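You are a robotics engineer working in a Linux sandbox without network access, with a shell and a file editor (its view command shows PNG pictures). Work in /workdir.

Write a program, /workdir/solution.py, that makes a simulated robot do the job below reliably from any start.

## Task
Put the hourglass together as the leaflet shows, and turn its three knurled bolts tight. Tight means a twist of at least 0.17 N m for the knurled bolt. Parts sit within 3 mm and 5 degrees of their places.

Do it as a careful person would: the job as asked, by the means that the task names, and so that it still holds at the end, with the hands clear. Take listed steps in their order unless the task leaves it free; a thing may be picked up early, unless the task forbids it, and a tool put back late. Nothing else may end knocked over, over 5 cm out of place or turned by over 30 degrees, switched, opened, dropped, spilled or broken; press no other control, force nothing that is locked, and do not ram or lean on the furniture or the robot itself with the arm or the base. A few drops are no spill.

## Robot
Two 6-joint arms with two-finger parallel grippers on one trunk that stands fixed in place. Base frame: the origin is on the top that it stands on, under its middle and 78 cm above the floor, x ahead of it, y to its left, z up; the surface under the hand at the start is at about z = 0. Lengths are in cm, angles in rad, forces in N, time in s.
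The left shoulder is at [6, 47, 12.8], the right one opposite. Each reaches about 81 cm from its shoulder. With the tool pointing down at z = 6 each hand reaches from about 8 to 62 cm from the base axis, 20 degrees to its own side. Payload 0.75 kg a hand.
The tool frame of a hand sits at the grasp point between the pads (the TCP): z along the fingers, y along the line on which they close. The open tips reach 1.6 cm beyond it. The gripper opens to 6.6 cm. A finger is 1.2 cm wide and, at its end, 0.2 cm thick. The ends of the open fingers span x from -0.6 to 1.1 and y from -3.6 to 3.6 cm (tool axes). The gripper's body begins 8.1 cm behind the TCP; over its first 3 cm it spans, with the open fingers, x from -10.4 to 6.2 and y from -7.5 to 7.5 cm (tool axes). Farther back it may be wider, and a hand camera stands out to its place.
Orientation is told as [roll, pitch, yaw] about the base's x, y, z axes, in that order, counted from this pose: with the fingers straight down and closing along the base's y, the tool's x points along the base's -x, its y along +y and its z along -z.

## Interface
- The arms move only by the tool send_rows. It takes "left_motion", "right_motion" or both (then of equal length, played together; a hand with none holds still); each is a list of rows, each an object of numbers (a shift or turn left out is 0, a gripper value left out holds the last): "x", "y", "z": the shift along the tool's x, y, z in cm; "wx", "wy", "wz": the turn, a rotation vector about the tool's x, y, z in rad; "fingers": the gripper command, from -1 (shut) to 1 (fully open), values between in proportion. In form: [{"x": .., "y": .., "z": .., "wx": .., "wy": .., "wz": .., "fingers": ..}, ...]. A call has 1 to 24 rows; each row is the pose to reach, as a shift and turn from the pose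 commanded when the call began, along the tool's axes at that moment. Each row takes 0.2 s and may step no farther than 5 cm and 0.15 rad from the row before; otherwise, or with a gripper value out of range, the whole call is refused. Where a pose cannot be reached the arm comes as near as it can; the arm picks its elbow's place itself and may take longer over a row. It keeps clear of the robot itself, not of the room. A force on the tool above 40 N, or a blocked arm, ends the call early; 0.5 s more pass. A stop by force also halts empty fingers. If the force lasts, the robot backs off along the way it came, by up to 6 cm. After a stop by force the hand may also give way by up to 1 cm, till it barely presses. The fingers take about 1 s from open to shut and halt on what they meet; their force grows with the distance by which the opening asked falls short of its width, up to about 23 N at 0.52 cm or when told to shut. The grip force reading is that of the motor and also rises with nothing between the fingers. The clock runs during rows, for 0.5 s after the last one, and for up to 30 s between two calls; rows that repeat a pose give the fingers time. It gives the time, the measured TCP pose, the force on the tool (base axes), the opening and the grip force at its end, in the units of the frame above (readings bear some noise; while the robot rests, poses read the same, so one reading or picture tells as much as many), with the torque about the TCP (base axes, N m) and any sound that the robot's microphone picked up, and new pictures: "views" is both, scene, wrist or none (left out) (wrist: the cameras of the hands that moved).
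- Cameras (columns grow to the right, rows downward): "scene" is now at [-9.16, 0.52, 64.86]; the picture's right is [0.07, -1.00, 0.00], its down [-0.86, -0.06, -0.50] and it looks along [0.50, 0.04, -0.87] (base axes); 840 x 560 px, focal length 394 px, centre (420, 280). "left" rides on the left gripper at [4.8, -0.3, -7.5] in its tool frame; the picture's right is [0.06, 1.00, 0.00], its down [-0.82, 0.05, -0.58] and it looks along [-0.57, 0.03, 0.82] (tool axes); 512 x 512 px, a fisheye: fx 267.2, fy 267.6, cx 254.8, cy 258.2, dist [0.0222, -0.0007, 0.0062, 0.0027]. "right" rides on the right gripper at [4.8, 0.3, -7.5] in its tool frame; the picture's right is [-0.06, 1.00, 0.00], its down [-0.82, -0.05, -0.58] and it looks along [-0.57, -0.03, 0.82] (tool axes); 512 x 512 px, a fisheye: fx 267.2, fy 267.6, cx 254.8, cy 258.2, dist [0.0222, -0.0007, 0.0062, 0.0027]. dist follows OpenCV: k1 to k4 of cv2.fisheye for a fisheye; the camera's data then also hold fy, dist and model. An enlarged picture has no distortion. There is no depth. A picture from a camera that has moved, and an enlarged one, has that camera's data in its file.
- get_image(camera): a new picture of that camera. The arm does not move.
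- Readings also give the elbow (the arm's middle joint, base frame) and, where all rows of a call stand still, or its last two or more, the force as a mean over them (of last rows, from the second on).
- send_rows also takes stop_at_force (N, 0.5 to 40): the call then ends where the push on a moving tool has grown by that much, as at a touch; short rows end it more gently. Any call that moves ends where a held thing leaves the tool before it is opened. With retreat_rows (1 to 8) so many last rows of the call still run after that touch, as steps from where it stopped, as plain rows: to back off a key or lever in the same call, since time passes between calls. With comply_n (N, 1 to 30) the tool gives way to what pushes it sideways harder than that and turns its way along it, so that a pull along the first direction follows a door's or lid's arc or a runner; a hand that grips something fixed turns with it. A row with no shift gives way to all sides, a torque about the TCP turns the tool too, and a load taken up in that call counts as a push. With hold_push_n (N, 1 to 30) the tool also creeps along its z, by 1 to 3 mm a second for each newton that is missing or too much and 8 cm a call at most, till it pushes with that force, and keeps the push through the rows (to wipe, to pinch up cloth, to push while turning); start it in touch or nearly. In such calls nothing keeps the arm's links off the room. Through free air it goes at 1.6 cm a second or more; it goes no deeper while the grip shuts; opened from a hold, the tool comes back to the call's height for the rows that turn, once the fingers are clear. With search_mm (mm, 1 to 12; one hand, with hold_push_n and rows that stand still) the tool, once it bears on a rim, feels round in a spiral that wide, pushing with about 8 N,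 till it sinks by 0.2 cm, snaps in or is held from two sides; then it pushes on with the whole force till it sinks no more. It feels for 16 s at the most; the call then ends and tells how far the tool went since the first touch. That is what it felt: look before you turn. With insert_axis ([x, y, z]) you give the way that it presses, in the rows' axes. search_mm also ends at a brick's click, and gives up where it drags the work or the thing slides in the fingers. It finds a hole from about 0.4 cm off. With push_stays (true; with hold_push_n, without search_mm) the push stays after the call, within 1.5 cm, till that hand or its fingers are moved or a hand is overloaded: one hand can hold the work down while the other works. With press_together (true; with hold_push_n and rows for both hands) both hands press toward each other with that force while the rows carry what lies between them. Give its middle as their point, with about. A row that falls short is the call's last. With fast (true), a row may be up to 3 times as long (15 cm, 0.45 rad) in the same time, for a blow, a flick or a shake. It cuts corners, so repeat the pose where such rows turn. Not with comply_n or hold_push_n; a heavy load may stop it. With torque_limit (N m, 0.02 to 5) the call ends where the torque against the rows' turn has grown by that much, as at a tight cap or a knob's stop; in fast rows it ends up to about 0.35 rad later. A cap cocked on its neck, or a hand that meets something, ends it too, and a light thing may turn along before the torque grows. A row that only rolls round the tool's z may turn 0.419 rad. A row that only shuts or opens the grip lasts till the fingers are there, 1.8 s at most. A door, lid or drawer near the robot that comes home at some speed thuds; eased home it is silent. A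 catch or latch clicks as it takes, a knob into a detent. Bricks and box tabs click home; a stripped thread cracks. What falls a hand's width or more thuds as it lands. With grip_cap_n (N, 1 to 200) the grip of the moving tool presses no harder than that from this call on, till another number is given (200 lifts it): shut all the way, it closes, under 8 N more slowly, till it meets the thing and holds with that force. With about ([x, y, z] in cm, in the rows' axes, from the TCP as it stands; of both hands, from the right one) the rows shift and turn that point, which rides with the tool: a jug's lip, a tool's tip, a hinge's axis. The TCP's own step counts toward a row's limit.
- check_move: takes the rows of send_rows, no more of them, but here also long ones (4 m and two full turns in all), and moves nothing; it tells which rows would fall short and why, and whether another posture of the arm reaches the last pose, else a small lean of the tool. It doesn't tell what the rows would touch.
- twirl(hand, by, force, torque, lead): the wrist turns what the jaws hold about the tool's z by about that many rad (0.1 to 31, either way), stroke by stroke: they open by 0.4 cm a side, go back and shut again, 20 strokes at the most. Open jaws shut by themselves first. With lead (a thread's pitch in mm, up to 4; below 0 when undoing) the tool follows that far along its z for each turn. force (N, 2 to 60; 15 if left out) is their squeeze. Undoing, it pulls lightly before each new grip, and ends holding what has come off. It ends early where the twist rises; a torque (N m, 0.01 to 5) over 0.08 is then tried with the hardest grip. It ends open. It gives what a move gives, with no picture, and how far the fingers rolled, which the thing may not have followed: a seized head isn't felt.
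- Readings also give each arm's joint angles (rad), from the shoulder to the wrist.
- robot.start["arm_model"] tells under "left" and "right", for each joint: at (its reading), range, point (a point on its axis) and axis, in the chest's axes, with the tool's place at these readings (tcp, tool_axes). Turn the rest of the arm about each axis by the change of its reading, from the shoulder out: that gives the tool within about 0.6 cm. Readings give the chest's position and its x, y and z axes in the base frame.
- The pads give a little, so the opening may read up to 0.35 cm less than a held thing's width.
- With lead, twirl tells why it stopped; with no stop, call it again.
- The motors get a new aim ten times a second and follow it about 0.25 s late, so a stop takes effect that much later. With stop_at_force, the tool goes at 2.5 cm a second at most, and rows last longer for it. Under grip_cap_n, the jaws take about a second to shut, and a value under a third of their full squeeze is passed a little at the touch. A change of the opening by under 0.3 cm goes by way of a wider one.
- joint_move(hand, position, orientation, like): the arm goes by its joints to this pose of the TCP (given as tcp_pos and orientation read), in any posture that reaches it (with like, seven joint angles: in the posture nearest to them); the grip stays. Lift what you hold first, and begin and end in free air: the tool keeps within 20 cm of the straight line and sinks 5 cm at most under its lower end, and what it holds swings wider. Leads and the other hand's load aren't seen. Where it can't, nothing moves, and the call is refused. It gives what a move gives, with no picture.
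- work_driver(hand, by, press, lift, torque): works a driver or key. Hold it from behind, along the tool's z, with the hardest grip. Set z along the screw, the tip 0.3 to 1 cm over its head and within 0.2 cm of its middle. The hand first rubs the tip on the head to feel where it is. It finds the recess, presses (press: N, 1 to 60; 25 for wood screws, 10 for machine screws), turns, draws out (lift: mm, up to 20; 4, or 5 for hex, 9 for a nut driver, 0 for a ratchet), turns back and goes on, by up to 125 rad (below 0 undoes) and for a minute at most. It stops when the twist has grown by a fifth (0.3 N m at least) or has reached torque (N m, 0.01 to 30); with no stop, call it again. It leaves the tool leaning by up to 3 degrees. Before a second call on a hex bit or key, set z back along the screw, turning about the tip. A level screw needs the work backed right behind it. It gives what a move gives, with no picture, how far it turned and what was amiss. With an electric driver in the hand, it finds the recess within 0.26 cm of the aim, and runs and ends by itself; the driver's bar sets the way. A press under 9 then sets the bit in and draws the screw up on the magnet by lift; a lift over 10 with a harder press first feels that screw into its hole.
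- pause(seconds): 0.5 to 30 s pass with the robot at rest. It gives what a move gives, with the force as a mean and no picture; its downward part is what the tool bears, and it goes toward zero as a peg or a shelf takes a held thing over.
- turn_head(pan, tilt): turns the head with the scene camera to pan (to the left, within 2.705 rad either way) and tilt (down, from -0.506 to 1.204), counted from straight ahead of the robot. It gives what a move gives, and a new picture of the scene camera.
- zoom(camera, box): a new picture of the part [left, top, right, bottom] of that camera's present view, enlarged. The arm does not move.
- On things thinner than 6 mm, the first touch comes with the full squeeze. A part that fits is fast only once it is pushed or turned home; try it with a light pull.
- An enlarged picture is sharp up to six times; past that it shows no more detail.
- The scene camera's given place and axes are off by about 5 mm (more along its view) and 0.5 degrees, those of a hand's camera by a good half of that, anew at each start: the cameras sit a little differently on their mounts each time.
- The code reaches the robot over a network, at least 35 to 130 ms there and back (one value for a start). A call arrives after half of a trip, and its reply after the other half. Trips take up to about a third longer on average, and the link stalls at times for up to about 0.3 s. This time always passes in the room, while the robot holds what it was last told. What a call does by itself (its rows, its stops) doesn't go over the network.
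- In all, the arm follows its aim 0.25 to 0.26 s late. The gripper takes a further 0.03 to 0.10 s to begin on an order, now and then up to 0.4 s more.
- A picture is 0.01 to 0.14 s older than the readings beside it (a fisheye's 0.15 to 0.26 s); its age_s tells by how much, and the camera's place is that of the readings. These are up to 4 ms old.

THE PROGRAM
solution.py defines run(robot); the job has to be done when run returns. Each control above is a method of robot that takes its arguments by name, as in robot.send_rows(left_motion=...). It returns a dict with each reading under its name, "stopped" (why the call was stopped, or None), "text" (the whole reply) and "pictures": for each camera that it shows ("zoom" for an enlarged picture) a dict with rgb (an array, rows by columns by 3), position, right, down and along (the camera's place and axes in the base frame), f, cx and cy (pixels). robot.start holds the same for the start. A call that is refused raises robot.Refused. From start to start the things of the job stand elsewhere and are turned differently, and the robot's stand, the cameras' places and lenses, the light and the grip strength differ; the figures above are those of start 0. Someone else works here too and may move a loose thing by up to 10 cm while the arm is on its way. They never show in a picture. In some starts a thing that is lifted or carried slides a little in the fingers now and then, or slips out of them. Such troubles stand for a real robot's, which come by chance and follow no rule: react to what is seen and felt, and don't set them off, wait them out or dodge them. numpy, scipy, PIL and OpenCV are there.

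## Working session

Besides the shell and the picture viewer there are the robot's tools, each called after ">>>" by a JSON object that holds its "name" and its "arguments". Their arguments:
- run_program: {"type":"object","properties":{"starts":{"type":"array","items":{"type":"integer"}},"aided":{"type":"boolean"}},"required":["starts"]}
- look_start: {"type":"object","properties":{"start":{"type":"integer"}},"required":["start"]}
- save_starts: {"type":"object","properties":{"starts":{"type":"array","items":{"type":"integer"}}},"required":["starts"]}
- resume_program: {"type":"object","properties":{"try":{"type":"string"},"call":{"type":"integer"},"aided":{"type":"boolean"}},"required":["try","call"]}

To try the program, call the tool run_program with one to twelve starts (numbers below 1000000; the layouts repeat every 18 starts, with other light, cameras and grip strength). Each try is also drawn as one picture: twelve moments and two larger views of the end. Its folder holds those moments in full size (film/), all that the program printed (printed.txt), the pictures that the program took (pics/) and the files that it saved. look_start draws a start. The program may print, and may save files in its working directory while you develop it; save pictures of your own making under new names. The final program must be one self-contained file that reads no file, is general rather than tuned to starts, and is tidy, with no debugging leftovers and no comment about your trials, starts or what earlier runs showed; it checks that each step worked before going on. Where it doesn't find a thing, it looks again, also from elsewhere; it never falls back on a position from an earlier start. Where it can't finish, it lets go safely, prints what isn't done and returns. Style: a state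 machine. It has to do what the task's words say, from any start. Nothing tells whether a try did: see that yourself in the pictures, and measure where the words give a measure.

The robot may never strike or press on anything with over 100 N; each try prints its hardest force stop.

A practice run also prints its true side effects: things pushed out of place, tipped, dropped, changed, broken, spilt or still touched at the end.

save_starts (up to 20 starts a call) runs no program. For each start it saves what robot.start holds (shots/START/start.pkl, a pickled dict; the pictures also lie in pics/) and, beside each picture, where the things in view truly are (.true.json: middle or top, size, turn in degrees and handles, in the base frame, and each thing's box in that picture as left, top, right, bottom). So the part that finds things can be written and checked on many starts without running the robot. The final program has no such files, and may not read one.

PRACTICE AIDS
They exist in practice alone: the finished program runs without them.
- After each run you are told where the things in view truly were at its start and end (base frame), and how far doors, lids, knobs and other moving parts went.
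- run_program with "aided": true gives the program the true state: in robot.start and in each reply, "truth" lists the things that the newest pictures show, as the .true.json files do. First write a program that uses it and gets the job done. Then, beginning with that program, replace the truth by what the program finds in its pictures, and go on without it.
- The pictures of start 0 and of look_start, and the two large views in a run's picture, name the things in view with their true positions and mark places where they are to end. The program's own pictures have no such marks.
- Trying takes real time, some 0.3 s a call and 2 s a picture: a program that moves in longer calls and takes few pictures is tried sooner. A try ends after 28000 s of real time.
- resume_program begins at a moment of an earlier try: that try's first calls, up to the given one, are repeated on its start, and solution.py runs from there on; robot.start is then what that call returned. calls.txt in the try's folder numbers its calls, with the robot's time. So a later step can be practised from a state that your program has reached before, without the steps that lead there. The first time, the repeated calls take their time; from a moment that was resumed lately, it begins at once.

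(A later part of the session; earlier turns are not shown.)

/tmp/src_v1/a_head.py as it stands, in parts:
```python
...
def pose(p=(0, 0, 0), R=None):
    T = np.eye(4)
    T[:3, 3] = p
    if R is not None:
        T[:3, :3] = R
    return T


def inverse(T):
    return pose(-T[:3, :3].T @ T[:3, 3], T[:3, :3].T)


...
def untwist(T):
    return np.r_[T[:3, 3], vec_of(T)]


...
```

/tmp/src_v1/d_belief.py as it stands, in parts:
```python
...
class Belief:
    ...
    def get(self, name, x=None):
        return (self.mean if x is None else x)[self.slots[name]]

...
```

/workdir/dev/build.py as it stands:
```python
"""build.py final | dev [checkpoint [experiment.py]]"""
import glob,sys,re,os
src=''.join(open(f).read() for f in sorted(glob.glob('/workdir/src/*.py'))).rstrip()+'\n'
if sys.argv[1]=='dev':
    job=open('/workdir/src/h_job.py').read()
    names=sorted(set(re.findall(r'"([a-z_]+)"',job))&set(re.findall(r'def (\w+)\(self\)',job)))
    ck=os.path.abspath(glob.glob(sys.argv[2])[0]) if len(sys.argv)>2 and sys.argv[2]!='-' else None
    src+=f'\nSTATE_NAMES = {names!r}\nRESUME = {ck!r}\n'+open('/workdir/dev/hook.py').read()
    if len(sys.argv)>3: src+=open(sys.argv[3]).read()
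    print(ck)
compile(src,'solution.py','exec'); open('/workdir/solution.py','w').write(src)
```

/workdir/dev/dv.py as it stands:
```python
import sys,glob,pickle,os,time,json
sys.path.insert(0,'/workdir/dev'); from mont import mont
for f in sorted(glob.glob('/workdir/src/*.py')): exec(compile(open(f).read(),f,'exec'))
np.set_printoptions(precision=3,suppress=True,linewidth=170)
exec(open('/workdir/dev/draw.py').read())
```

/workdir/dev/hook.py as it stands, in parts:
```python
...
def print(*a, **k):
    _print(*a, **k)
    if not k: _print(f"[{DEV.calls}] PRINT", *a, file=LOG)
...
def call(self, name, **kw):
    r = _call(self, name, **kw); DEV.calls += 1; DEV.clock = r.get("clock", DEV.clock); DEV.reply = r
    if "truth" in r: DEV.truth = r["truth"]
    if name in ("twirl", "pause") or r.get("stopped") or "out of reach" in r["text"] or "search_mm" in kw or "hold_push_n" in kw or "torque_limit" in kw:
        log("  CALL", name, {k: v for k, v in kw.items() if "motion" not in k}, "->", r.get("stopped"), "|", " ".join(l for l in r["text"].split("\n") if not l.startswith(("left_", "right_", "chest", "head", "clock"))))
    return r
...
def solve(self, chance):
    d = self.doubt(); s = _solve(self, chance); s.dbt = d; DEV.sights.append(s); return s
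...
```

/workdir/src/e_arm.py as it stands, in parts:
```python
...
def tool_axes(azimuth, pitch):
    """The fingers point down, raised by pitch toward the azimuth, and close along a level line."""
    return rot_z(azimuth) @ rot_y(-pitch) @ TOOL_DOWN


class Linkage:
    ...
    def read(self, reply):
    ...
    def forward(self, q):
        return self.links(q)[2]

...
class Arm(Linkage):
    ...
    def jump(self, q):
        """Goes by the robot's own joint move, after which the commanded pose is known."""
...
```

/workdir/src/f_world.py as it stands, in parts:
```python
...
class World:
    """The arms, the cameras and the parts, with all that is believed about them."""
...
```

View /tmp/a.png

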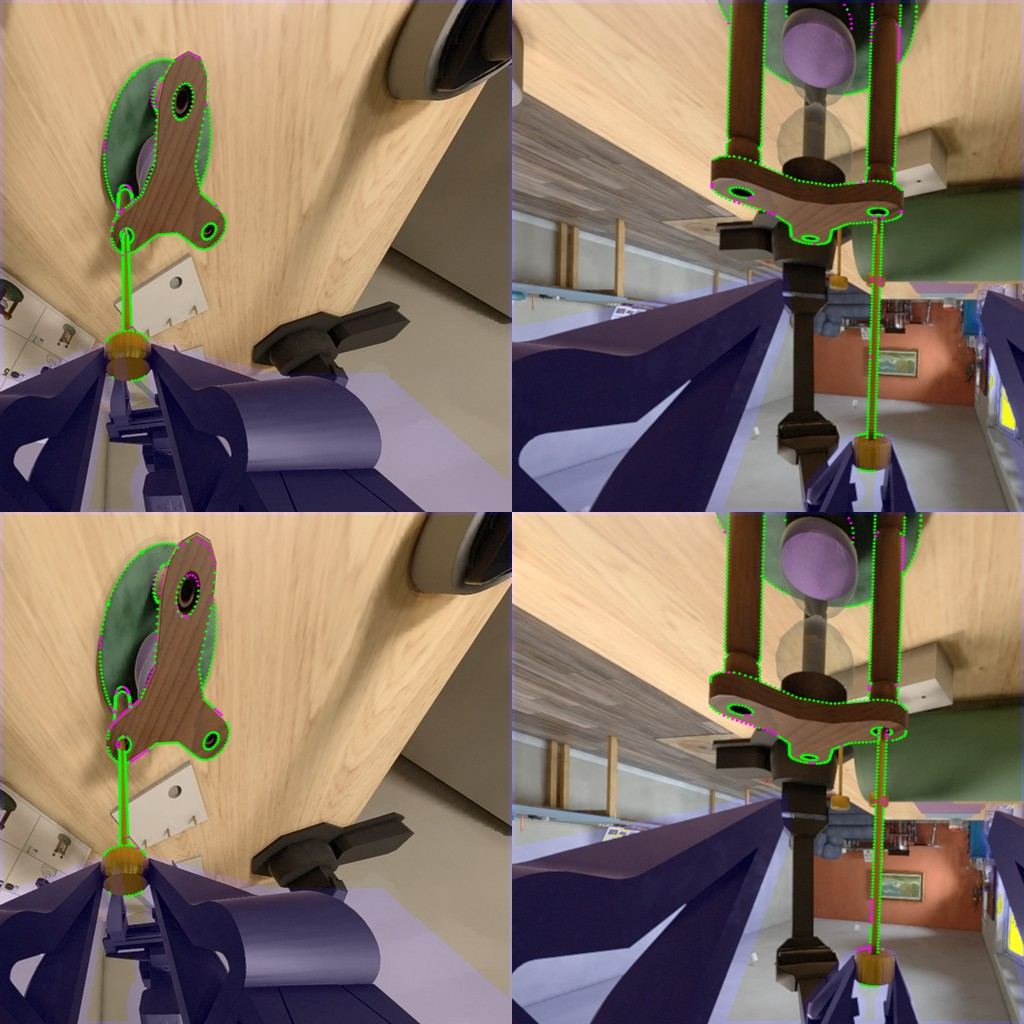

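```bash
cd /workdir; cat > dev/x_noise.py <<'E'

def _run(robot):
    w = World(robot); data = []
    for arm in w.arms:
        arm.jump(arm.solve(pose([30, -14 * arm.sign, 26], tool_axes(0.9 * arm.sign, 0.4))))
    def go(rows, tag, **k):
        r = w.link.call("send_rows", left_motion=rows, right_motion=rows, **k)
        data.append((tag, r["clock"], rows[-1], [a.forward(a.q) for a in w.arms], [a.q.copy() for a in w.arms], r["text"]))
    go([{"y": 1.0}] * 3, "pre")
    for i in range(6): go([{}] * 2, "zero")
    for i in range(10): go([{"y": 1e-3}] * 2, "tiny")
    for i in range(20): go([{"y": 0.02}] * 2, "s02")
    for i in range(14): go([{"y": 0.05}] * 2, "s05")
    for i in range(12): go([{"y": 0.2}] * 2, "s20")
    for i in range(12): go([{"y": 0.02 * k} for k in range(1, 11)] + [{"y": 0.2}], "s20slow")
    for i in range(16): go([{"y": -0.04}] * 2, "back04")
    for i in range(10): go([{"y": -0.2}] * 2, "stop", stop_at_force=20)
    pickle.dump(data, open("noise.pkl", "wb"))
E
python3 dev/build.py dev - dev/x_noise.py
```

```text
None
```

>>> {"name": "run_program", "arguments": {"starts": [0], "aided": true}}

```text
start 0: the program ran to its end; ended at 125 s after 103 calls; force stops 0; side effects: none; picture: runs/010_start0/film.png
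truly, at the start (base frame, cm): hourglass base middle [28.3, -5.4, 1.3], turned -87.0 degrees; dark cork ring middle [8.9, 7.6, 0.9], turned -57.0 degrees; dark cork ring middle [38.9, 26.8, 0.9], turned -47.0 degrees; sand glass middle [16.8, 27.3, 5.6], turned -3.0 degrees; walnut pillar middle [28.7, 18.1, 8.2], turned -86.0 degrees; walnut pillar middle [34.6, 18.5, 8.2], turned -86.0 degrees; walnut pillar middle [40.6, 18.9, 8.2], turned -86.0 degrees; three-armed top plate middle [45.0, -10.7, 0.6], turned -49.0 degrees; knurled bolt middle [21.6, -27.3, 8.5], turned -74.0 degrees; knurled bolt middle [27.3, -25.7, 8.5], turned -74.0 degrees; knurled bolt middle [33.1, -24.1, 8.5], turned -74.0 degrees; bolt block middle [27.2, -25.7, 2.0], turned -74.0 degrees; peg board middle [34.9, 14.5, 2.0], turned -86.0 degrees; rolled green yoga mat middle [52.5, -38.8, 6.1], its own corners [[83.0, -35.7, 5.6], [22.0, -35.7, 5.5], [22.0, -50.2, 6.1], [83.0, -50.2, 6.2]], 11% lying open; leaflet middle [67.4, -4.1, 13.3], turned -82.0 degrees
truly, at the end (base frame, cm): hourglass base middle [28.3, -5.4, 1.3], turned -87.0 degrees; dark cork ring middle [8.9, 7.6, 0.9], turned -57.0 degrees; dark cork ring middle [38.9, 26.8, 0.9], turned -47.0 degrees; sand glass middle [16.8, 27.3, 5.6], turned -3.0 degrees; walnut pillar middle [28.7, 18.1, 8.2], turned -86.0 degrees; walnut pillar middle [34.6, 18.5, 8.2], turned -86.0 degrees; walnut pillar middle [40.6, 18.9, 8.2], turned -86.0 degrees; three-armed top plate middle [45.0, -10.7, 0.6], turned -49.0 degrees; knurled bolt middle [21.6, -27.3, 8.5], turned -74.0 degrees; knurled bolt middle [27.3, -25.7, 8.5], turned -74.0 degrees; knurled bolt middle [33.1, -24.1, 8.5], turned -74.0 degrees; peg board middle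 [34.9, 14.5, 2.0], turned -86.0 degrees; bolt block middle [27.2, -25.7, 2.0], turned -74.0 degrees; leaflet middle [67.4, -4.1, 13.3], turned -82.0 degrees; rolled green yoga mat middle [52.5, -38.8, 6.1], its own corners [[83.0, -35.7, 5.6], [22.0, -35.7, 5.5], [22.0, -50.2, 6.1], [83.0, -50.2, 6.2]], 11% lying open
calls 103 clock 125.0 cpu 0
```

```bash
cd /workdir; cat > /tmp/n.py <<'E'
exec(open('/workdir/dev/dv.py').read())
d=pickle.load(open('/workdir/runs/010_start0/noise.pkl','rb')); y=0; T0=d[0][3]; q0=d[0][4]
for tag,c,row,T,q,txt in d[1:]:
    y+=row.get('y',0); o=[]
    for a in (0,1):
        e=untwist(inverse(T0[a])@T[a]); e[1]-=y
        o.append(' '.join('%5.1f'%v for v in e*[10,10,10,1e3,1e3,1e3]))
    print(tag.ljust(7),'%5.1f'%c,' | '.join(o),'|',' '.join('%4.0f'%v for v in (q[1]-q0[1])/1.534e-3))
print(d[5][5])
E
python3 /tmp/n.py
```

```text
zero      5.2   0.0   0.1  -0.1  -0.0   0.0  -0.0 |  -0.0   0.1  -0.2   0.0   0.0   0.0 |    0   -0   -0   -0    0    0
zero      6.2   0.1   0.1  -0.2   2.0   0.0  -0.0 |  -0.1   0.1  -0.3  -0.0  -0.0   0.0 |    0   -0   -1   -0    1    0
zero      7.2   0.1   0.2  -0.4   1.6  -1.0  -0.9 |  -0.1   0.2  -0.5  -0.0  -0.0   0.0 |    0   -0   -1   -0    1    0
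zero      8.2   0.1   0.2  -0.5   1.6  -1.0  -0.9 |  -0.2  -0.1  -0.8   0.0  -1.0  -0.0 |   -0   -1   -1   -0    1   -0
zero      9.2   0.2   0.3  -0.6   1.6  -1.0  -0.9 |  -0.1  -0.0  -0.9   0.0  -1.0  -0.0 |   -0   -1   -1   -0    1   -0
zero     10.2   0.3   0.2  -0.8   1.6  -1.0  -0.9 |  -0.2  -0.0  -1.0   0.0  -1.0  -0.0 |   -0   -1   -1   -0    1   -0
tiny     11.2   0.3   0.2  -0.9   1.6  -3.0  -0.9 |  -0.2   0.0  -1.2   0.0  -1.0  -0.0 |    0   -1   -1   -0    2    0
tiny     12.2   0.2   0.2  -1.0   1.6  -3.0  -0.9 |  -0.2   0.0  -1.3  -0.8  -1.0  -1.8 |   -0   -1   -2    1    2   -2
tiny     13.2   0.3   0.3  -1.1   1.2  -3.0  -1.9 |  -0.2   0.2  -1.4  -0.8  -3.0  -1.9 |    0   -2   -0    0    0   -1
tiny     14.2   0.3   0.3  -1.3   1.2  -3.0  -1.9 |  -0.2   0.2  -1.6  -0.8  -3.0  -1.9 |    0   -2   -1    0    1   -1
tiny     15.2   0.2   0.3  -1.4   1.2  -3.0  -1.9 |  -0.2   0.1  -1.8  -0.8  -3.0  -1.9 |    0   -2   -1    0    1   -1
tiny     16.2   0.3   0.3  -1.5   1.2  -5.0  -1.9 |  -0.2   0.1  -1.9  -0.8  -3.0  -1.9 |    0   -2   -1    0    1   -1
tiny     17.1   0.2   0.3  -1.6   1.2  -5.0  -1.9 |  -0.2   0.1  -2.0  -0.8  -3.0  -1.9 |    0   -2   -1    0    1   -1
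tiny     18.1   0.2   0.4  -1.8   1.2  -5.0  -1.9 |  -0.2   0.1  -2.2  -0.8  -3.0  -1.9 |    0   -3   -1    0    2   -1
tiny     19.1   0.3   0.6  -2.0   1.2  -5.0  -1.9 |  -0.2   0.1  -2.3  -0.8  -3.0  -1.9 |    0   -3   -1    0    2   -1
tiny     20.1   0.3   0.6  -2.1   1.2  -6.0  -1.9 |  -0.2   0.1  -2.4  -0.8  -5.0  -1.9 |    0   -3   -0    0    0   -1
s02      21.1   0.3   0.4  -2.2   2.0  -7.0  -0.0 |  -0.2  -0.1  -2.5  -0.8  -5.0  -1.9 |    0   -4   -0    0    1   -1
s02      22.1   0.3   0.3  -2.3   2.0  -7.0  -0.0 |  -0.2  -0.3  -2.5  -0.8  -5.0  -1.9 |    0   -4   -0    0    1   -1
s02      23.1   0.4   0.4  -2.4   2.0  -7.0  -0.0 |  -0.1   0.8  -2.9   0.0  -5.0  -0.0 |    3   -4   -1   -2    1    3
s02      24.1   0.4   0.4  -2.5   2.0  -7.0  -0.0 |  -0.0   0.7  -2.9  -0.0  -5.0  -0.0 |    3   -4   -1   -2    1    4
s02      25.1   0.4   0.2  -2.6   2.0  -7.0  -0.0 |  -0.1   0.5  -3.0  -0.0  -5.0  -0.0 |    3   -4   -1   -2    2    4
s02      26.1   0.4   0.0  -2.7   2.0  -7.0  -0.0 |   0.0   0.3  -3.0   0.0  -5.0  -0.0 |    4   -4   -1   -2    2    4
s02      27.1   0.4   0.0  -2.8   2.0  -7.0  -0.0 |  -0.1   0.4  -3.1  -0.0  -5.0  -0.0 |    4   -4   -1   -2    2    4
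s02      28.1   0.4  -0.2  -2.9   2.0  -7.0  -0.0 |  -0.0   0.3  -3.1  -0.0  -5.0  -0.0 |    4   -4   -1   -2    2    4
s02      29.1   0.4  -0.2  -2.9   2.0  -8.0  -0.0 |  -0.0   0.1  -3.1  -0.0  -7.0  -0.0 |    4   -5    0   -2    0    5
s02      30.0   0.4  -0.3  -2.9   2.0  -8.0  -0.0 |   0.1   0.2  -2.8  -0.0  -7.0  -0.0 |    5   -5    1   -2   -0    5
s02      31.0   0.5  -0.4  -3.0   2.0  -8.0  -0.0 |   0.0   0.3  -2.9  -0.0  -7.0  -0.0 |    5   -5    0   -3   -0    6
s02      32.0   0.4   0.3  -3.2   2.0  -8.0  -0.0 |   0.1   0.4  -3.0  -0.0  -7.0  -0.0 |    6   -5    1   -3   -0    6
s02      33.0   0.4   0.3  -3.2   2.0  -8.0  -0.0 |   0.1   0.5  -3.0  -0.0  -7.0  -0.0 |    7   -5    1   -3   -0    7
s02      34.0   0.5   0.1  -3.3   2.0  -8.0  -0.0 |   0.0   0.6  -3.1  -0.0  -7.0  -0.0 |    7   -5   -0   -3    0    8
s02      35.0   0.4   0.1  -3.3   2.0  -8.0  -0.0 |   0.0   0.6  -3.3   0.0  -8.0  -0.0 |    8   -5    0   -4   -0    8
s02      36.0   0.5  -0.0  -3.4   2.0  -8.0  -0.0 |  -0.1   0.5  -3.4   0.0  -8.0  -0.0 |    8   -5   -0   -4    0    8
s02      37.0   0.4   0.3  -3.6   2.0 -10.0  -0.0 |  -0.1   0.4  -3.6   0.0  -8.0  -0.0 |    8   -5   -0   -4    1    9
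s02      38.0   0.2   0.2  -3.8   2.0 -10.0  -0.0 |   0.0   0.2  -3.7  -0.0  -8.0  -0.0 |    8   -5   -0   -4    1    9
s02      39.0   0.3   1.3  -4.2   2.0 -10.0  -0.0 |   0.1   0.0  -3.6  -0.0  -8.0  -0.0 |    8   -5    0   -4    0    9
s02      40.0   0.3   1.4  -4.4   1.2 -10.0  -1.9 |   0.2  -0.2  -3.5   0.0  -8.0  -0.0 |    8   -6    1   -4    0    9
s05      40.9   0.3   1.2  -4.4   1.2 -10.0  -1.9 |   0.2  -0.4  -3.6   0.0  -8.0  -0.0 |    9   -6    0   -4    0    9
s05      41.9   0.4   1.7  -4.0   1.2 -10.0  -1.9 |   0.3   0.2  -3.6   0.0  -8.0  -0.0 |   11   -6    1   -5    0   12
s05      42.9   0.6   1.4  -4.1   1.2 -10.0  -1.9 |   0.3  -0.2  -3.7   0.0  -8.0  -0.0 |   11   -6    0   -5    0   12
s05      43.9   0.6   1.2  -4.1   1.2 -10.0  -1.9 |   0.3   0.4  -3.9   0.8  -8.0   1.8 |   14   -6   -0   -7    1   16
s05      44.9   0.6   0.7  -4.1   1.2 -10.0  -1.9 |   0.3   0.0  -3.9   0.8  -8.0   1.8 |   14   -5   -0   -7    1   16
s05      45.9   0.6   1.1  -4.3   2.0 -12.0  -0.0 |   0.3   0.1  -4.1   0.0 -10.0  -0.0 |   15   -6    1   -7   -0   16
s05      46.9   0.5   1.0  -4.4   2.0 -12.0  -0.0 |   0.2   0.3  -4.3   0.0 -10.0  -0.0 |   16   -6   -0   -7    0   17
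s05      47.9   0.4   0.6  -4.6   2.0 -12.0  -0.0 |   0.2  -0.2  -4.3  -2.0 -10.0  -0.0 |   15   -6   -0   -6    0   16
s05      48.9   0.3   0.7  -4.7   2.0 -12.0  -0.0 |   0.3   0.5  -4.7   0.0 -10.0  -0.0 |   18   -6   -0   -8    1   20
s05      49.9   0.4   0.3  -4.8   2.0 -12.0  -0.0 |   0.3   0.9  -4.6   0.0 -10.0  -0.0 |   20   -6   -1   -9    1   22
s05      50.9   0.4  -0.2  -4.8   2.0 -12.0  -0.0 |   0.2   0.5  -4.7   0.0 -10.0  -0.0 |   20   -6   -1   -9    1   22
s05      51.9   0.3   0.1  -4.8   2.0 -12.0  -0.0 |   0.1   0.2  -4.8  -2.0 -12.0  -0.0 |   20   -7   -0   -8   -0   21
s05      52.8   0.4  -0.3  -4.8   2.0 -12.0  -0.0 |   0.1   0.1  -4.8  -2.0 -12.0  -0.0 |   21   -7   -0   -8   -0   22
s05      53.8   0.4  -0.8  -4.8   2.0 -12.0  -0.0 |   0.2   0.4  -4.9  -2.0 -12.0  -0.0 |   22   -7   -0   -9   -0   23
s20      54.8   0.6  -0.3  -4.6   4.0 -12.0  -0.0 |   0.3   1.1  -5.5  -2.0 -12.0  -0.0 |   28   -7   -1  -11    1   29
s20      55.8   0.7   0.0  -4.7   3.2 -12.0  -1.8 |   0.3  -0.0  -5.4  -0.2 -12.0   1.8 |   30   -6   -2  -13    1   33
s20      56.8   0.7   0.6  -4.7   3.2 -12.0  -1.8 |   0.5   0.3  -5.6  -1.2 -14.0   1.8 |   34   -7   -1  -14    0   38
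s20      57.8   0.9   0.9  -4.8   4.0 -12.0  -0.0 |   0.4  -0.2  -5.8  -2.0 -14.0  -0.0 |   37   -6   -2  -15    1   39
s20      58.8   0.9   1.5  -4.8   4.0 -12.0  -0.0 |   0.7   0.3  -6.1  -0.0 -15.0  -0.0 |   43   -7   -2  -19    1   46
s20      59.8   0.8   1.5  -4.6   3.2 -13.0  -1.8 |   0.7  -0.2  -6.4   0.0 -15.0  -0.0 |   46   -6   -3  -20    2   49
s20      60.8   0.8   1.6  -4.8   3.2 -13.0  -1.8 |   0.9   0.3  -6.3   0.0 -15.0  -0.0 |   51   -6   -3  -22    1   54
s20      61.8   0.9   0.5  -5.0   3.2 -13.0  -1.8 |   1.5  -0.2  -6.7   0.0 -15.0  -0.0 |   54   -7   -2  -23    2   57
s20      62.8   1.0   0.8  -5.1   4.0 -14.0  -0.0 |   1.5  -0.4  -7.2  -0.0 -15.0  -0.0 |   57   -7   -3  -25    3   61
s20      63.7   0.8   0.4  -5.1   4.0 -14.0  -0.0 |   1.3   0.1  -7.8   0.0 -15.0  -0.0 |   62   -6   -6  -27    5   66
s20      64.7   0.8   0.3  -5.3   3.2 -13.0  -1.8 |   1.5   0.2  -8.0   0.0 -17.0  -0.0 |   67   -6   -5  -29    4   71
s20      65.7   1.0   0.1  -5.3   5.2 -15.0  -1.8 |   1.2   0.4  -8.6  -2.0 -19.0  -0.1 |   70   -6   -6  -29    4   74
s20slow  68.5   0.9   0.6  -5.8   5.2 -15.0  -1.8 |   1.1  -0.1  -9.1  -2.0 -19.0  -0.1 |   73   -6   -8  -31    5   77
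s20slow  71.3   0.7   0.1  -5.7   5.2 -15.0  -1.8 |   1.1   0.1  -9.2  -2.0 -20.0  -0.1 |   77   -5   -8  -32    5   82
s20slow  74.1   0.6   0.6  -6.1   5.2 -17.0  -1.8 |   1.1  -0.2  -7.8   1.0 -17.0  -0.0 |   82   -2  -10  -36    6   87
s20slow  76.9   0.7   0.2  -6.6   5.2 -17.0  -1.8 |   0.9  -0.1  -8.5  -2.0 -19.0  -0.1 |   85   -2  -11  -35    5   89
s20slow  79.7   0.9   0.8  -6.8   4.2 -18.0  -1.8 |   0.6  -0.5  -8.7  -2.0 -19.0  -0.1 |   88   -1  -13  -37    6   92
s20slow  82.5   0.9   0.5  -6.7   2.2 -18.0  -1.9 |   0.8   0.0  -8.6   0.0 -19.0  -0.0 |   93   -0  -13  -40    7   99
s20slow  85.3   1.0   0.8  -6.9   4.0 -19.0  -0.0 |   0.6  -0.9  -8.2  -0.0 -19.0  -0.0 |   95    1  -14  -41    7  101
s20slow  88.0   0.7   0.3  -7.3   2.2 -20.0  -1.9 |   0.6  -0.5  -8.6  -0.0 -19.0  -0.0 |  100    2  -16  -43    8  106
s20slow  90.8   0.8   0.2  -7.6   2.2 -20.0  -1.9 |   0.8  -0.2  -9.2  -0.0 -19.0  -0.0 |  104    2  -17  -45   10  111
s20slow  93.6   0.7   0.4  -7.9   4.2 -20.0  -1.8 |   0.9  -0.0  -8.7  -0.0 -19.0  -0.0 |  108    4  -18  -46    9  115
s20slow  96.4   0.4   0.0  -8.3   4.2 -22.0  -1.8 |   0.9  -0.7  -8.6   0.0 -21.0  -0.0 |  111    3  -17  -48    7  118
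s20slow  99.2   0.4  -0.5  -8.6   4.2 -22.0  -1.8 |   0.8  -0.7  -9.0   0.0 -21.0  -0.0 |  115    4  -19  -49    9  122
back04  100.2   0.4  -0.1  -8.6   4.2 -24.0  -1.8 |   0.7  -0.3  -9.0   0.0 -21.0  -0.0 |  115    5  -19  -49    9  122
back04  101.2   0.4   0.4  -8.6   4.2 -24.0  -1.8 |   0.7   0.2  -8.9   0.0 -21.0  -0.0 |  115    5  -19  -50    9  122
back04  102.2   0.3   0.9  -8.5   4.2 -24.0  -1.8 |   0.7   0.6  -8.8   0.0 -21.0  -0.0 |  115    5  -19  -50    9  122
back04  103.2   0.3   1.3  -8.5   4.2 -24.0  -1.8 |   0.6   1.1  -8.6  -0.0 -19.0  -0.0 |  115    6  -20  -49   10  122
back04  104.2   0.3   1.4  -8.4   4.2 -24.0  -1.8 |   0.5   1.1  -8.5   0.8 -21.0   1.8 |  115    5  -19  -50    8  123
back04  105.2   0.3   1.4  -8.4   4.2 -24.0  -1.8 |   0.4   0.7  -8.5   0.8 -21.0   1.8 |  113    5  -19  -49    8  121
back04  106.2   0.2   1.8  -8.5   4.2 -24.0  -1.8 |   0.4   1.0  -8.5   0.8 -21.0   1.8 |  113    5  -19  -49    8  121
back04  107.2   0.3   2.1  -8.4   5.2 -22.0  -1.8 |   0.3   1.2  -8.5   0.8 -21.0   1.8 |  112    5  -19  -49    8  121
back04  108.2   0.2   2.2  -8.2   5.2 -22.0  -1.8 |   0.3   1.4  -8.4   2.8 -19.0   1.8 |  112    6  -20  -50   10  121
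back04  109.2   0.2   2.6  -8.1   5.2 -22.0  -1.8 |   0.3   1.4  -8.4   2.8 -19.0   1.8 |  112    6  -20  -50   10  120
back04  110.1   0.3   2.9  -8.0   5.2 -22.0  -1.8 |  -0.0   1.0  -8.1   2.8 -19.0   1.8 |  110    6  -20  -49   10  119
back04  111.1   0.2   3.3  -8.0   5.2 -22.0  -1.8 |  -0.1  -0.3  -8.1   2.8 -19.0   1.8 |  107    6  -20  -48    9  115
back04  112.1   0.3   3.2  -8.0   6.2 -22.0  -1.8 |  -0.1   0.1  -8.1   2.8 -19.0   1.8 |  107    6  -20  -48    9  115
back04  113.1   0.2   2.9  -8.2   6.2 -22.0  -1.8 |  -0.1   0.5  -8.1   2.8 -19.0   1.8 |  107    6  -20  -48    9  115
back04  114.1   0.2   2.8  -8.1   6.2 -22.0  -1.8 |  -0.2   0.8  -8.0   2.8 -19.0   1.8 |  107    6  -20  -48    9  115
back04  115.1   0.1   2.9  -8.0   6.2 -22.0  -1.8 |  -0.2   1.0  -7.9   2.8 -19.0   1.8 |  106    6  -19  -47    9  114
stop    116.1   0.1   3.4  -7.8   5.2 -22.0  -1.8 |  -0.8   0.7  -7.6   2.0 -17.0  -0.0 |  101    7  -21  -44   10  108
stop    117.1  -0.1   2.7  -7.8   5.2 -20.0  -1.8 |  -1.1  -0.7  -7.4   4.0 -17.0  -0.0 |   95    6  -20  -43    9  102
stop    118.1   0.0   2.4  -7.5   5.2 -20.0  -1.8 |  -1.2   0.5  -7.0   4.8 -16.0   1.8 |   94    7  -20  -43    9  102
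stop    119.1  -0.2   2.6  -7.4   5.2 -20.0  -1.8 |  -1.2   1.1  -6.9   2.8 -16.0   1.8 |   90    6  -19  -41    9   98
stop    120.0  -0.3   2.3  -7.5   5.2 -20.0  -1.8 |  -1.5   1.1  -6.3   2.8 -14.0   1.8 |   86    7  -19  -39    9   93
stop    121.0  -0.2   2.1  -7.2   5.2 -18.0  -1.8 |  -1.5   0.8  -6.3   2.0 -13.0  -0.0 |   82    6  -19  -36    9   87
stop    122.0  -0.3   1.8  -7.0   5.2 -18.0  -1.8 |  -1.8   1.4  -6.1   2.8 -14.0   1.8 |   79    6  -18  -36    8   86
stop    123.0  -0.4   2.2  -6.9   5.2 -18.0  -1.8 |  -1.2   1.2  -4.8   2.8 -10.0   1.8 |   75    6  -16  -33    8   81
stop    124.0  -0.2   2.6  -6.9   5.2 -18.0  -1.8 |  -1.1   2.5  -4.5   2.8 -10.0   1.8 |   73    6  -15  -33    7   80
stop    125.0  -0.5   2.8  -6.9   4.2 -17.0  -1.8 |  -0.7   2.2  -3.7   4.8  -8.0   1.8 |   70    6  -13  -32    7   76
clock: 9.2
left_tcp_pos: [30.84, 14.3, 25.55]
left_orientation: [0.0, -0.389, -0.898]
left_ft_force: [1.4, -2.3, 0.2]
left_mean force: [1.27, -2.3, 0.42]
left_ft_torque: [0.06, 0.04, -0.02]
left_finger_gap: 6.61
left_grasp_force: 0.0
left_joint angles: [0.927, -0.082, 0.0, 1.625, -0.012, 1.211, 0.03]
left_elbow: [8.13, 44.43, 43.11]
right_tcp_pos: [29.36, -13.26, 25.73]
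right_orientation: [0.002, -0.394, 0.899]
right_ft_force: [0.2, 1.6, 0.0]
right_mean force: [1.05, 1.31, -0.22]
right_ft_torque: [0.01, 0.02, 0.0]
right_finger_gap: 6.6
right_grasp_force: 0.1
right_joint angles: [0.979, -0.084, 0.0, 1.623, -0.031, 1.211, 0.084]
right_elbow: [7.72, -44.03, 42.89]
left joints allow a turn about the tool's z of: [2.967, -2.967]
right joints allow a turn about the tool's z of: [2.967, -3.142]
chest position: [0.01, -0.01, 12.8]
chest axes: [[1.0, 0.0, 0.0], [0.0, 1.0, 0.0], [0.0, 0.0, 1.0]]
head pan, tilt: [0.075, 1.045]
```

```bash
cd /workdir; grep -E "STATE|TROUBLE|MISS|False|JOLT|CALL" runs/009_start8/log.txt | sed -n '/STATE choose step 4/,/STATE approach step 7/p' | cut -c1-150; echo; tail -n +1 runs/009_start3/log.txt | sed -n '/STATE align/,/TROUBLE/p' | grep -v "base 1"| cut -c1-190; echo; sed -n '/STATE choose step 1/,/TROUBLE/p' runs/009_start5/log.txt | cut -c1-330
```

```text
[195 280s] STATE choose step 4 cpu 23 left pillar 3
[195 280s] STATE approach step 5 cpu 23 left pillar 2
[197 285s]   see l pillar 2: True n 173 sup 0.65 sur 1.3 dbt 12.7 off [-0.44 -0.3   0.12] [-0.029 -0.029 -0.   ] JOLT from 0.49
[201 289s] STATE grip step 5 cpu 24 left pillar 2
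[204 294s] STATE carry step 5 cpu 25 left pillar 2
[209 304s]   see r pillar 2: True n 74 sup 0.86 sur 1.1 dbt 13.9 off [-0.11  0.23 -0.16] [0.027 0.011 0.   ] JOLT from 0.67
[209 304s]   MISS [0.528 0.307 2.32 ] lean [-0.026 -0.021]  [True, True]
[209 304s] STATE align step 5 cpu 26 left pillar 2
[213 308s]   MISS [-0.1    0.032  1.692] lean [0.018 0.004]  [None, True]
[218 313s]   MISS [ 0.061 -0.028  0.893] lean [-0.002  0.   ]  [None, True]
[218 313s] STATE insert step 5 cpu 27 left pillar 2
[222 317s]   see r pillar 2: True n 82 sup 0.94 sur 1.3 dbt 14.0 off [-0.28  0.21  0.03] [ 0.017  0.054 -0.   ] JOLT from 0.09
[222 317s]   MISS [-0.029  0.027  0.633] lean [ 0.002 -0.03 ]  [None, True]
[222 317s] STATE peck step 5 cpu 27 left pillar 2
[225 320s]   MISS [-0.089  0.08   1.244] lean [ 0.01 -0.  ]  [None, True]
[225 320s] STATE align step 5 cpu 28 left pillar 2
[228 322s]   see r pillar 2: True n 81 sup 0.99 sur 1.0 dbt 14.1 off [0.19 0.16 0.04] [-0.008 -0.011  0.   ] JOLT from 0.14
[228 322s]   MISS [ 0.088 -0.25   1.76 ] lean [-0.01   0.006]  [True, True]
[233 329s]   see l pillar 2: False n 9 sup 0.67 sur 2.1 dbt 4.2 off [-0.02 -0.26  0.03] [ 0.023  0.001 -0.001] (wide 0.36)
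[234 329s]   MISS [-0.199  0.193  0.846] lean [ 0.001 -0.01 ]  [False, True]
[239 336s]   see l pillar 2: False n 22 sup 0.18 sur 0.4 dbt 3.6 off [-0.    0.04 -0.01] [-0.006 -0.    -0.   ] (wide 0.32)
[240 336s]   MISS [ 0.088 -0.029  0.976] lean [-0.001  0.004]  [False, True]
[242 338s]   see l pillar 2: False n 22 sup 0.32 sur 0.4 dbt 3.2 off [0.   0.01 0.01] [-0.003  0.001 -0.   ] (wide 0.32)
[243 338s]   MISS [0.008 0.082 0.98 ] lean [ 0.004 -0.005]  [False, True]
[243 338s] STATE insert step 5 cpu 30 left pillar 2
[246 340s]   MISS [ 0.067  0.001 -0.046] lean [-0.003 -0.008]  [None, True]
[246 340s] STATE release step 5 cpu 31 left pillar 2
[250 346s]   MISS [ 0.025  0.014 -0.006] lean [-0.004 -0.009]  [True, True]
[250 346s] STATE choose step 5 cpu 32 left pillar 2
[250 346s] STATE approach step 6 cpu 32 right top plate 1
[260 368s] STATE grip step 6 cpu 35 right top plate 1
[263 372s] STATE carry step 6 cpu 35 right top plate 1
[267 384s]   see r pillar 2: True n 137 sup 0.80 sur 1.1 dbt 14.8 off [ 0.07 -0.08  0.27] [ 0.003  0.003 -0.   ] JOLT from 0.65
[268 384s]   see l top plate 1: True n 144 sup 0.56 sur 0.8 dbt 10.2 off [-0.12 -0.08  0.1 ] [ 0.004 -0.01  -0.006] JOLT from 0.17
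[268 384s]   MISS [ 0.094 -0.158  2.542] lean [ 0.006 -0.006] yaw -0.006 [True, True]
[268 384s] STATE align step 6 cpu 37 right top plate 1
[271 388s]   MISS [-0.06  -0.028  1.379] lean [0.002 0.004] yaw -0.004 [True, True]
[274 390s]   MISS [0.021 0.009 0.952] lean [-0.004  0.   ] yaw 0.007 [True, True]
[274 390s] STATE insert step 6 cpu 40 right top plate 1
[277 395s]   see r pillar 1: False n 30 sup 0.40 sur 0.6 dbt 0.6 off [-0.01 -0.01 -0.  ] [-0.  0. -0.] (wide 0.67)
[278 395s]   MISS [0.104 0.086 0.092] lean [-0.004 -0.   ] yaw -0.002 [True, True]
[278 395s] STATE release step 6 cpu 41 right top plate 1
[282 401s]   see l top plate 1: True n 196 sup 0.78 sur 0.6 dbt 11.6 off [-0.06  0.01  0.14] [0.003 0.003 0.001] JOLT from 0.19
[282 401s]   MISS [ 0.1   -0.008  0.081] lean [-0.003  0.   ] yaw -0.001 [True, True]
[282 401s] STATE choose step 6 cpu 43 right top plate 1
[282 401s] STATE approach step 7 cpu 43 right knurled bolt 1

[51 99s] STATE align step 0 cpu 5 left cork ring 1
[52 101s]   move l n=4 tip [29.31 -6.16  3.79] err [-0.05  0.12 -0.6 ] dq [-1.  6.  9.  3. -6. -5.] F [ 3.3 -6.3  0.5] gap 4.05 25.9
[53 103s]   move l n=2 tip [29.34 -6.38  4.87] err [-0.02 -0.09  0.47] dq [ 1. -3. -9.  0.  8. -3.] F [-0.7  2.1 -1.1] gap 4.05 25.8
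[54 104s]   move l n=1 tip [29.3  -6.15  4.09] err [-0.06  0.14 -0.31] dq [ 1. -3. 16. -2. -9.  4.] F [-1.1  2.1 -1. ] gap 4.05 25.4
[55 106s]   CALL send_rows {} -> stopped in row 4 (left hand): the held thing left the tool; the commanded pose is now the measured one | left joints allow a turn about the tool's z of: [2.9
[55 106s]   move l n=1 tip [29.4  -6.32  4.56] err [ 0.04 -0.03  0.16] dq [-0. -2. -2. -0.  1.  3.] F [-0.8  4.7 -1.2] gap 0.0 20.3
[55 106s] TROUBLE the left arm stopped short: stopped in row 4 (left hand): the held thing left the tool; the commanded pose is now the measured one

[98 150s] STATE choose step 1 cpu 10 left sand glass 1
[98 150s]   grasp left cork ring 1 tool z [-0.03 -0.1  -1.  ] q [ 1.16 -0.47  2.77  0.04  0.77 -0.78]
[98 150s] STATE approach step 2 cpu 10 left cork ring 1
[100 157s]   move l n=24 tip [11.47 32.58  4.01] err [ 0.17  0.16 -0.19] dq [-12.   3.   5.  -1.  -6. -13.] F [ 1.3 -2.  -0.7] gap 5.79 0.1
[101 157s]   see l cork ring 1: True n 114 sup 0.92 sur 1.4 dbt 10.0 off [0.03 0.54 0.08] [-0.003  0.001  0.   ] 
[102 158s]   CALL send_rows {} -> None | left hand out of reach, approached as far as the arm can: row 1 (row 1: the arm would meet the robot's body; short by 0.4 cm and 0.0 rad) left joints allow a turn about the tool's z of: [0.0, -1.222]
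[102 158s]   move l n=3 tip [11.43 32.59  3.87] err [ 0.12 -0.38  1.45] dq [ 11. -28. -42. -11.  69.  20.] F [ 0.1 -0.8  1.2] gap 5.79 0.1
[102 158s] TROUBLE the left arm stopped short: out of reach
```

```bash
cd /workdir && ls && wc -l src/*.py dev/*.py
```

```text
dev
pics
runs
shots
solution.py
src
start0
   110 src/a_head.py
   161 src/b_shapes.py
   229 src/c_fit.py
    73 src/c_kinds.py
   118 src/d_belief.py
   238 src/e_arm.py
   207 src/f_world.py
   215 src/g_plan.py
   243 src/h_job.py
    11 dev/build.py
    25 dev/draw.py
     5 dev/dv.py
    32 dev/e1.py
    45 dev/e2.py
    27 dev/e3.py
    23 dev/e4.py
   108 dev/hook.py
    13 dev/mont.py
     4 dev/ov.py
    17 dev/rect.py
    42 dev/t_plan.py
    23 dev/x_fric.py
    18 dev/x_noise.py
    27 dev/xkin.py
    79 dev/xlib.py
  2093 total
```

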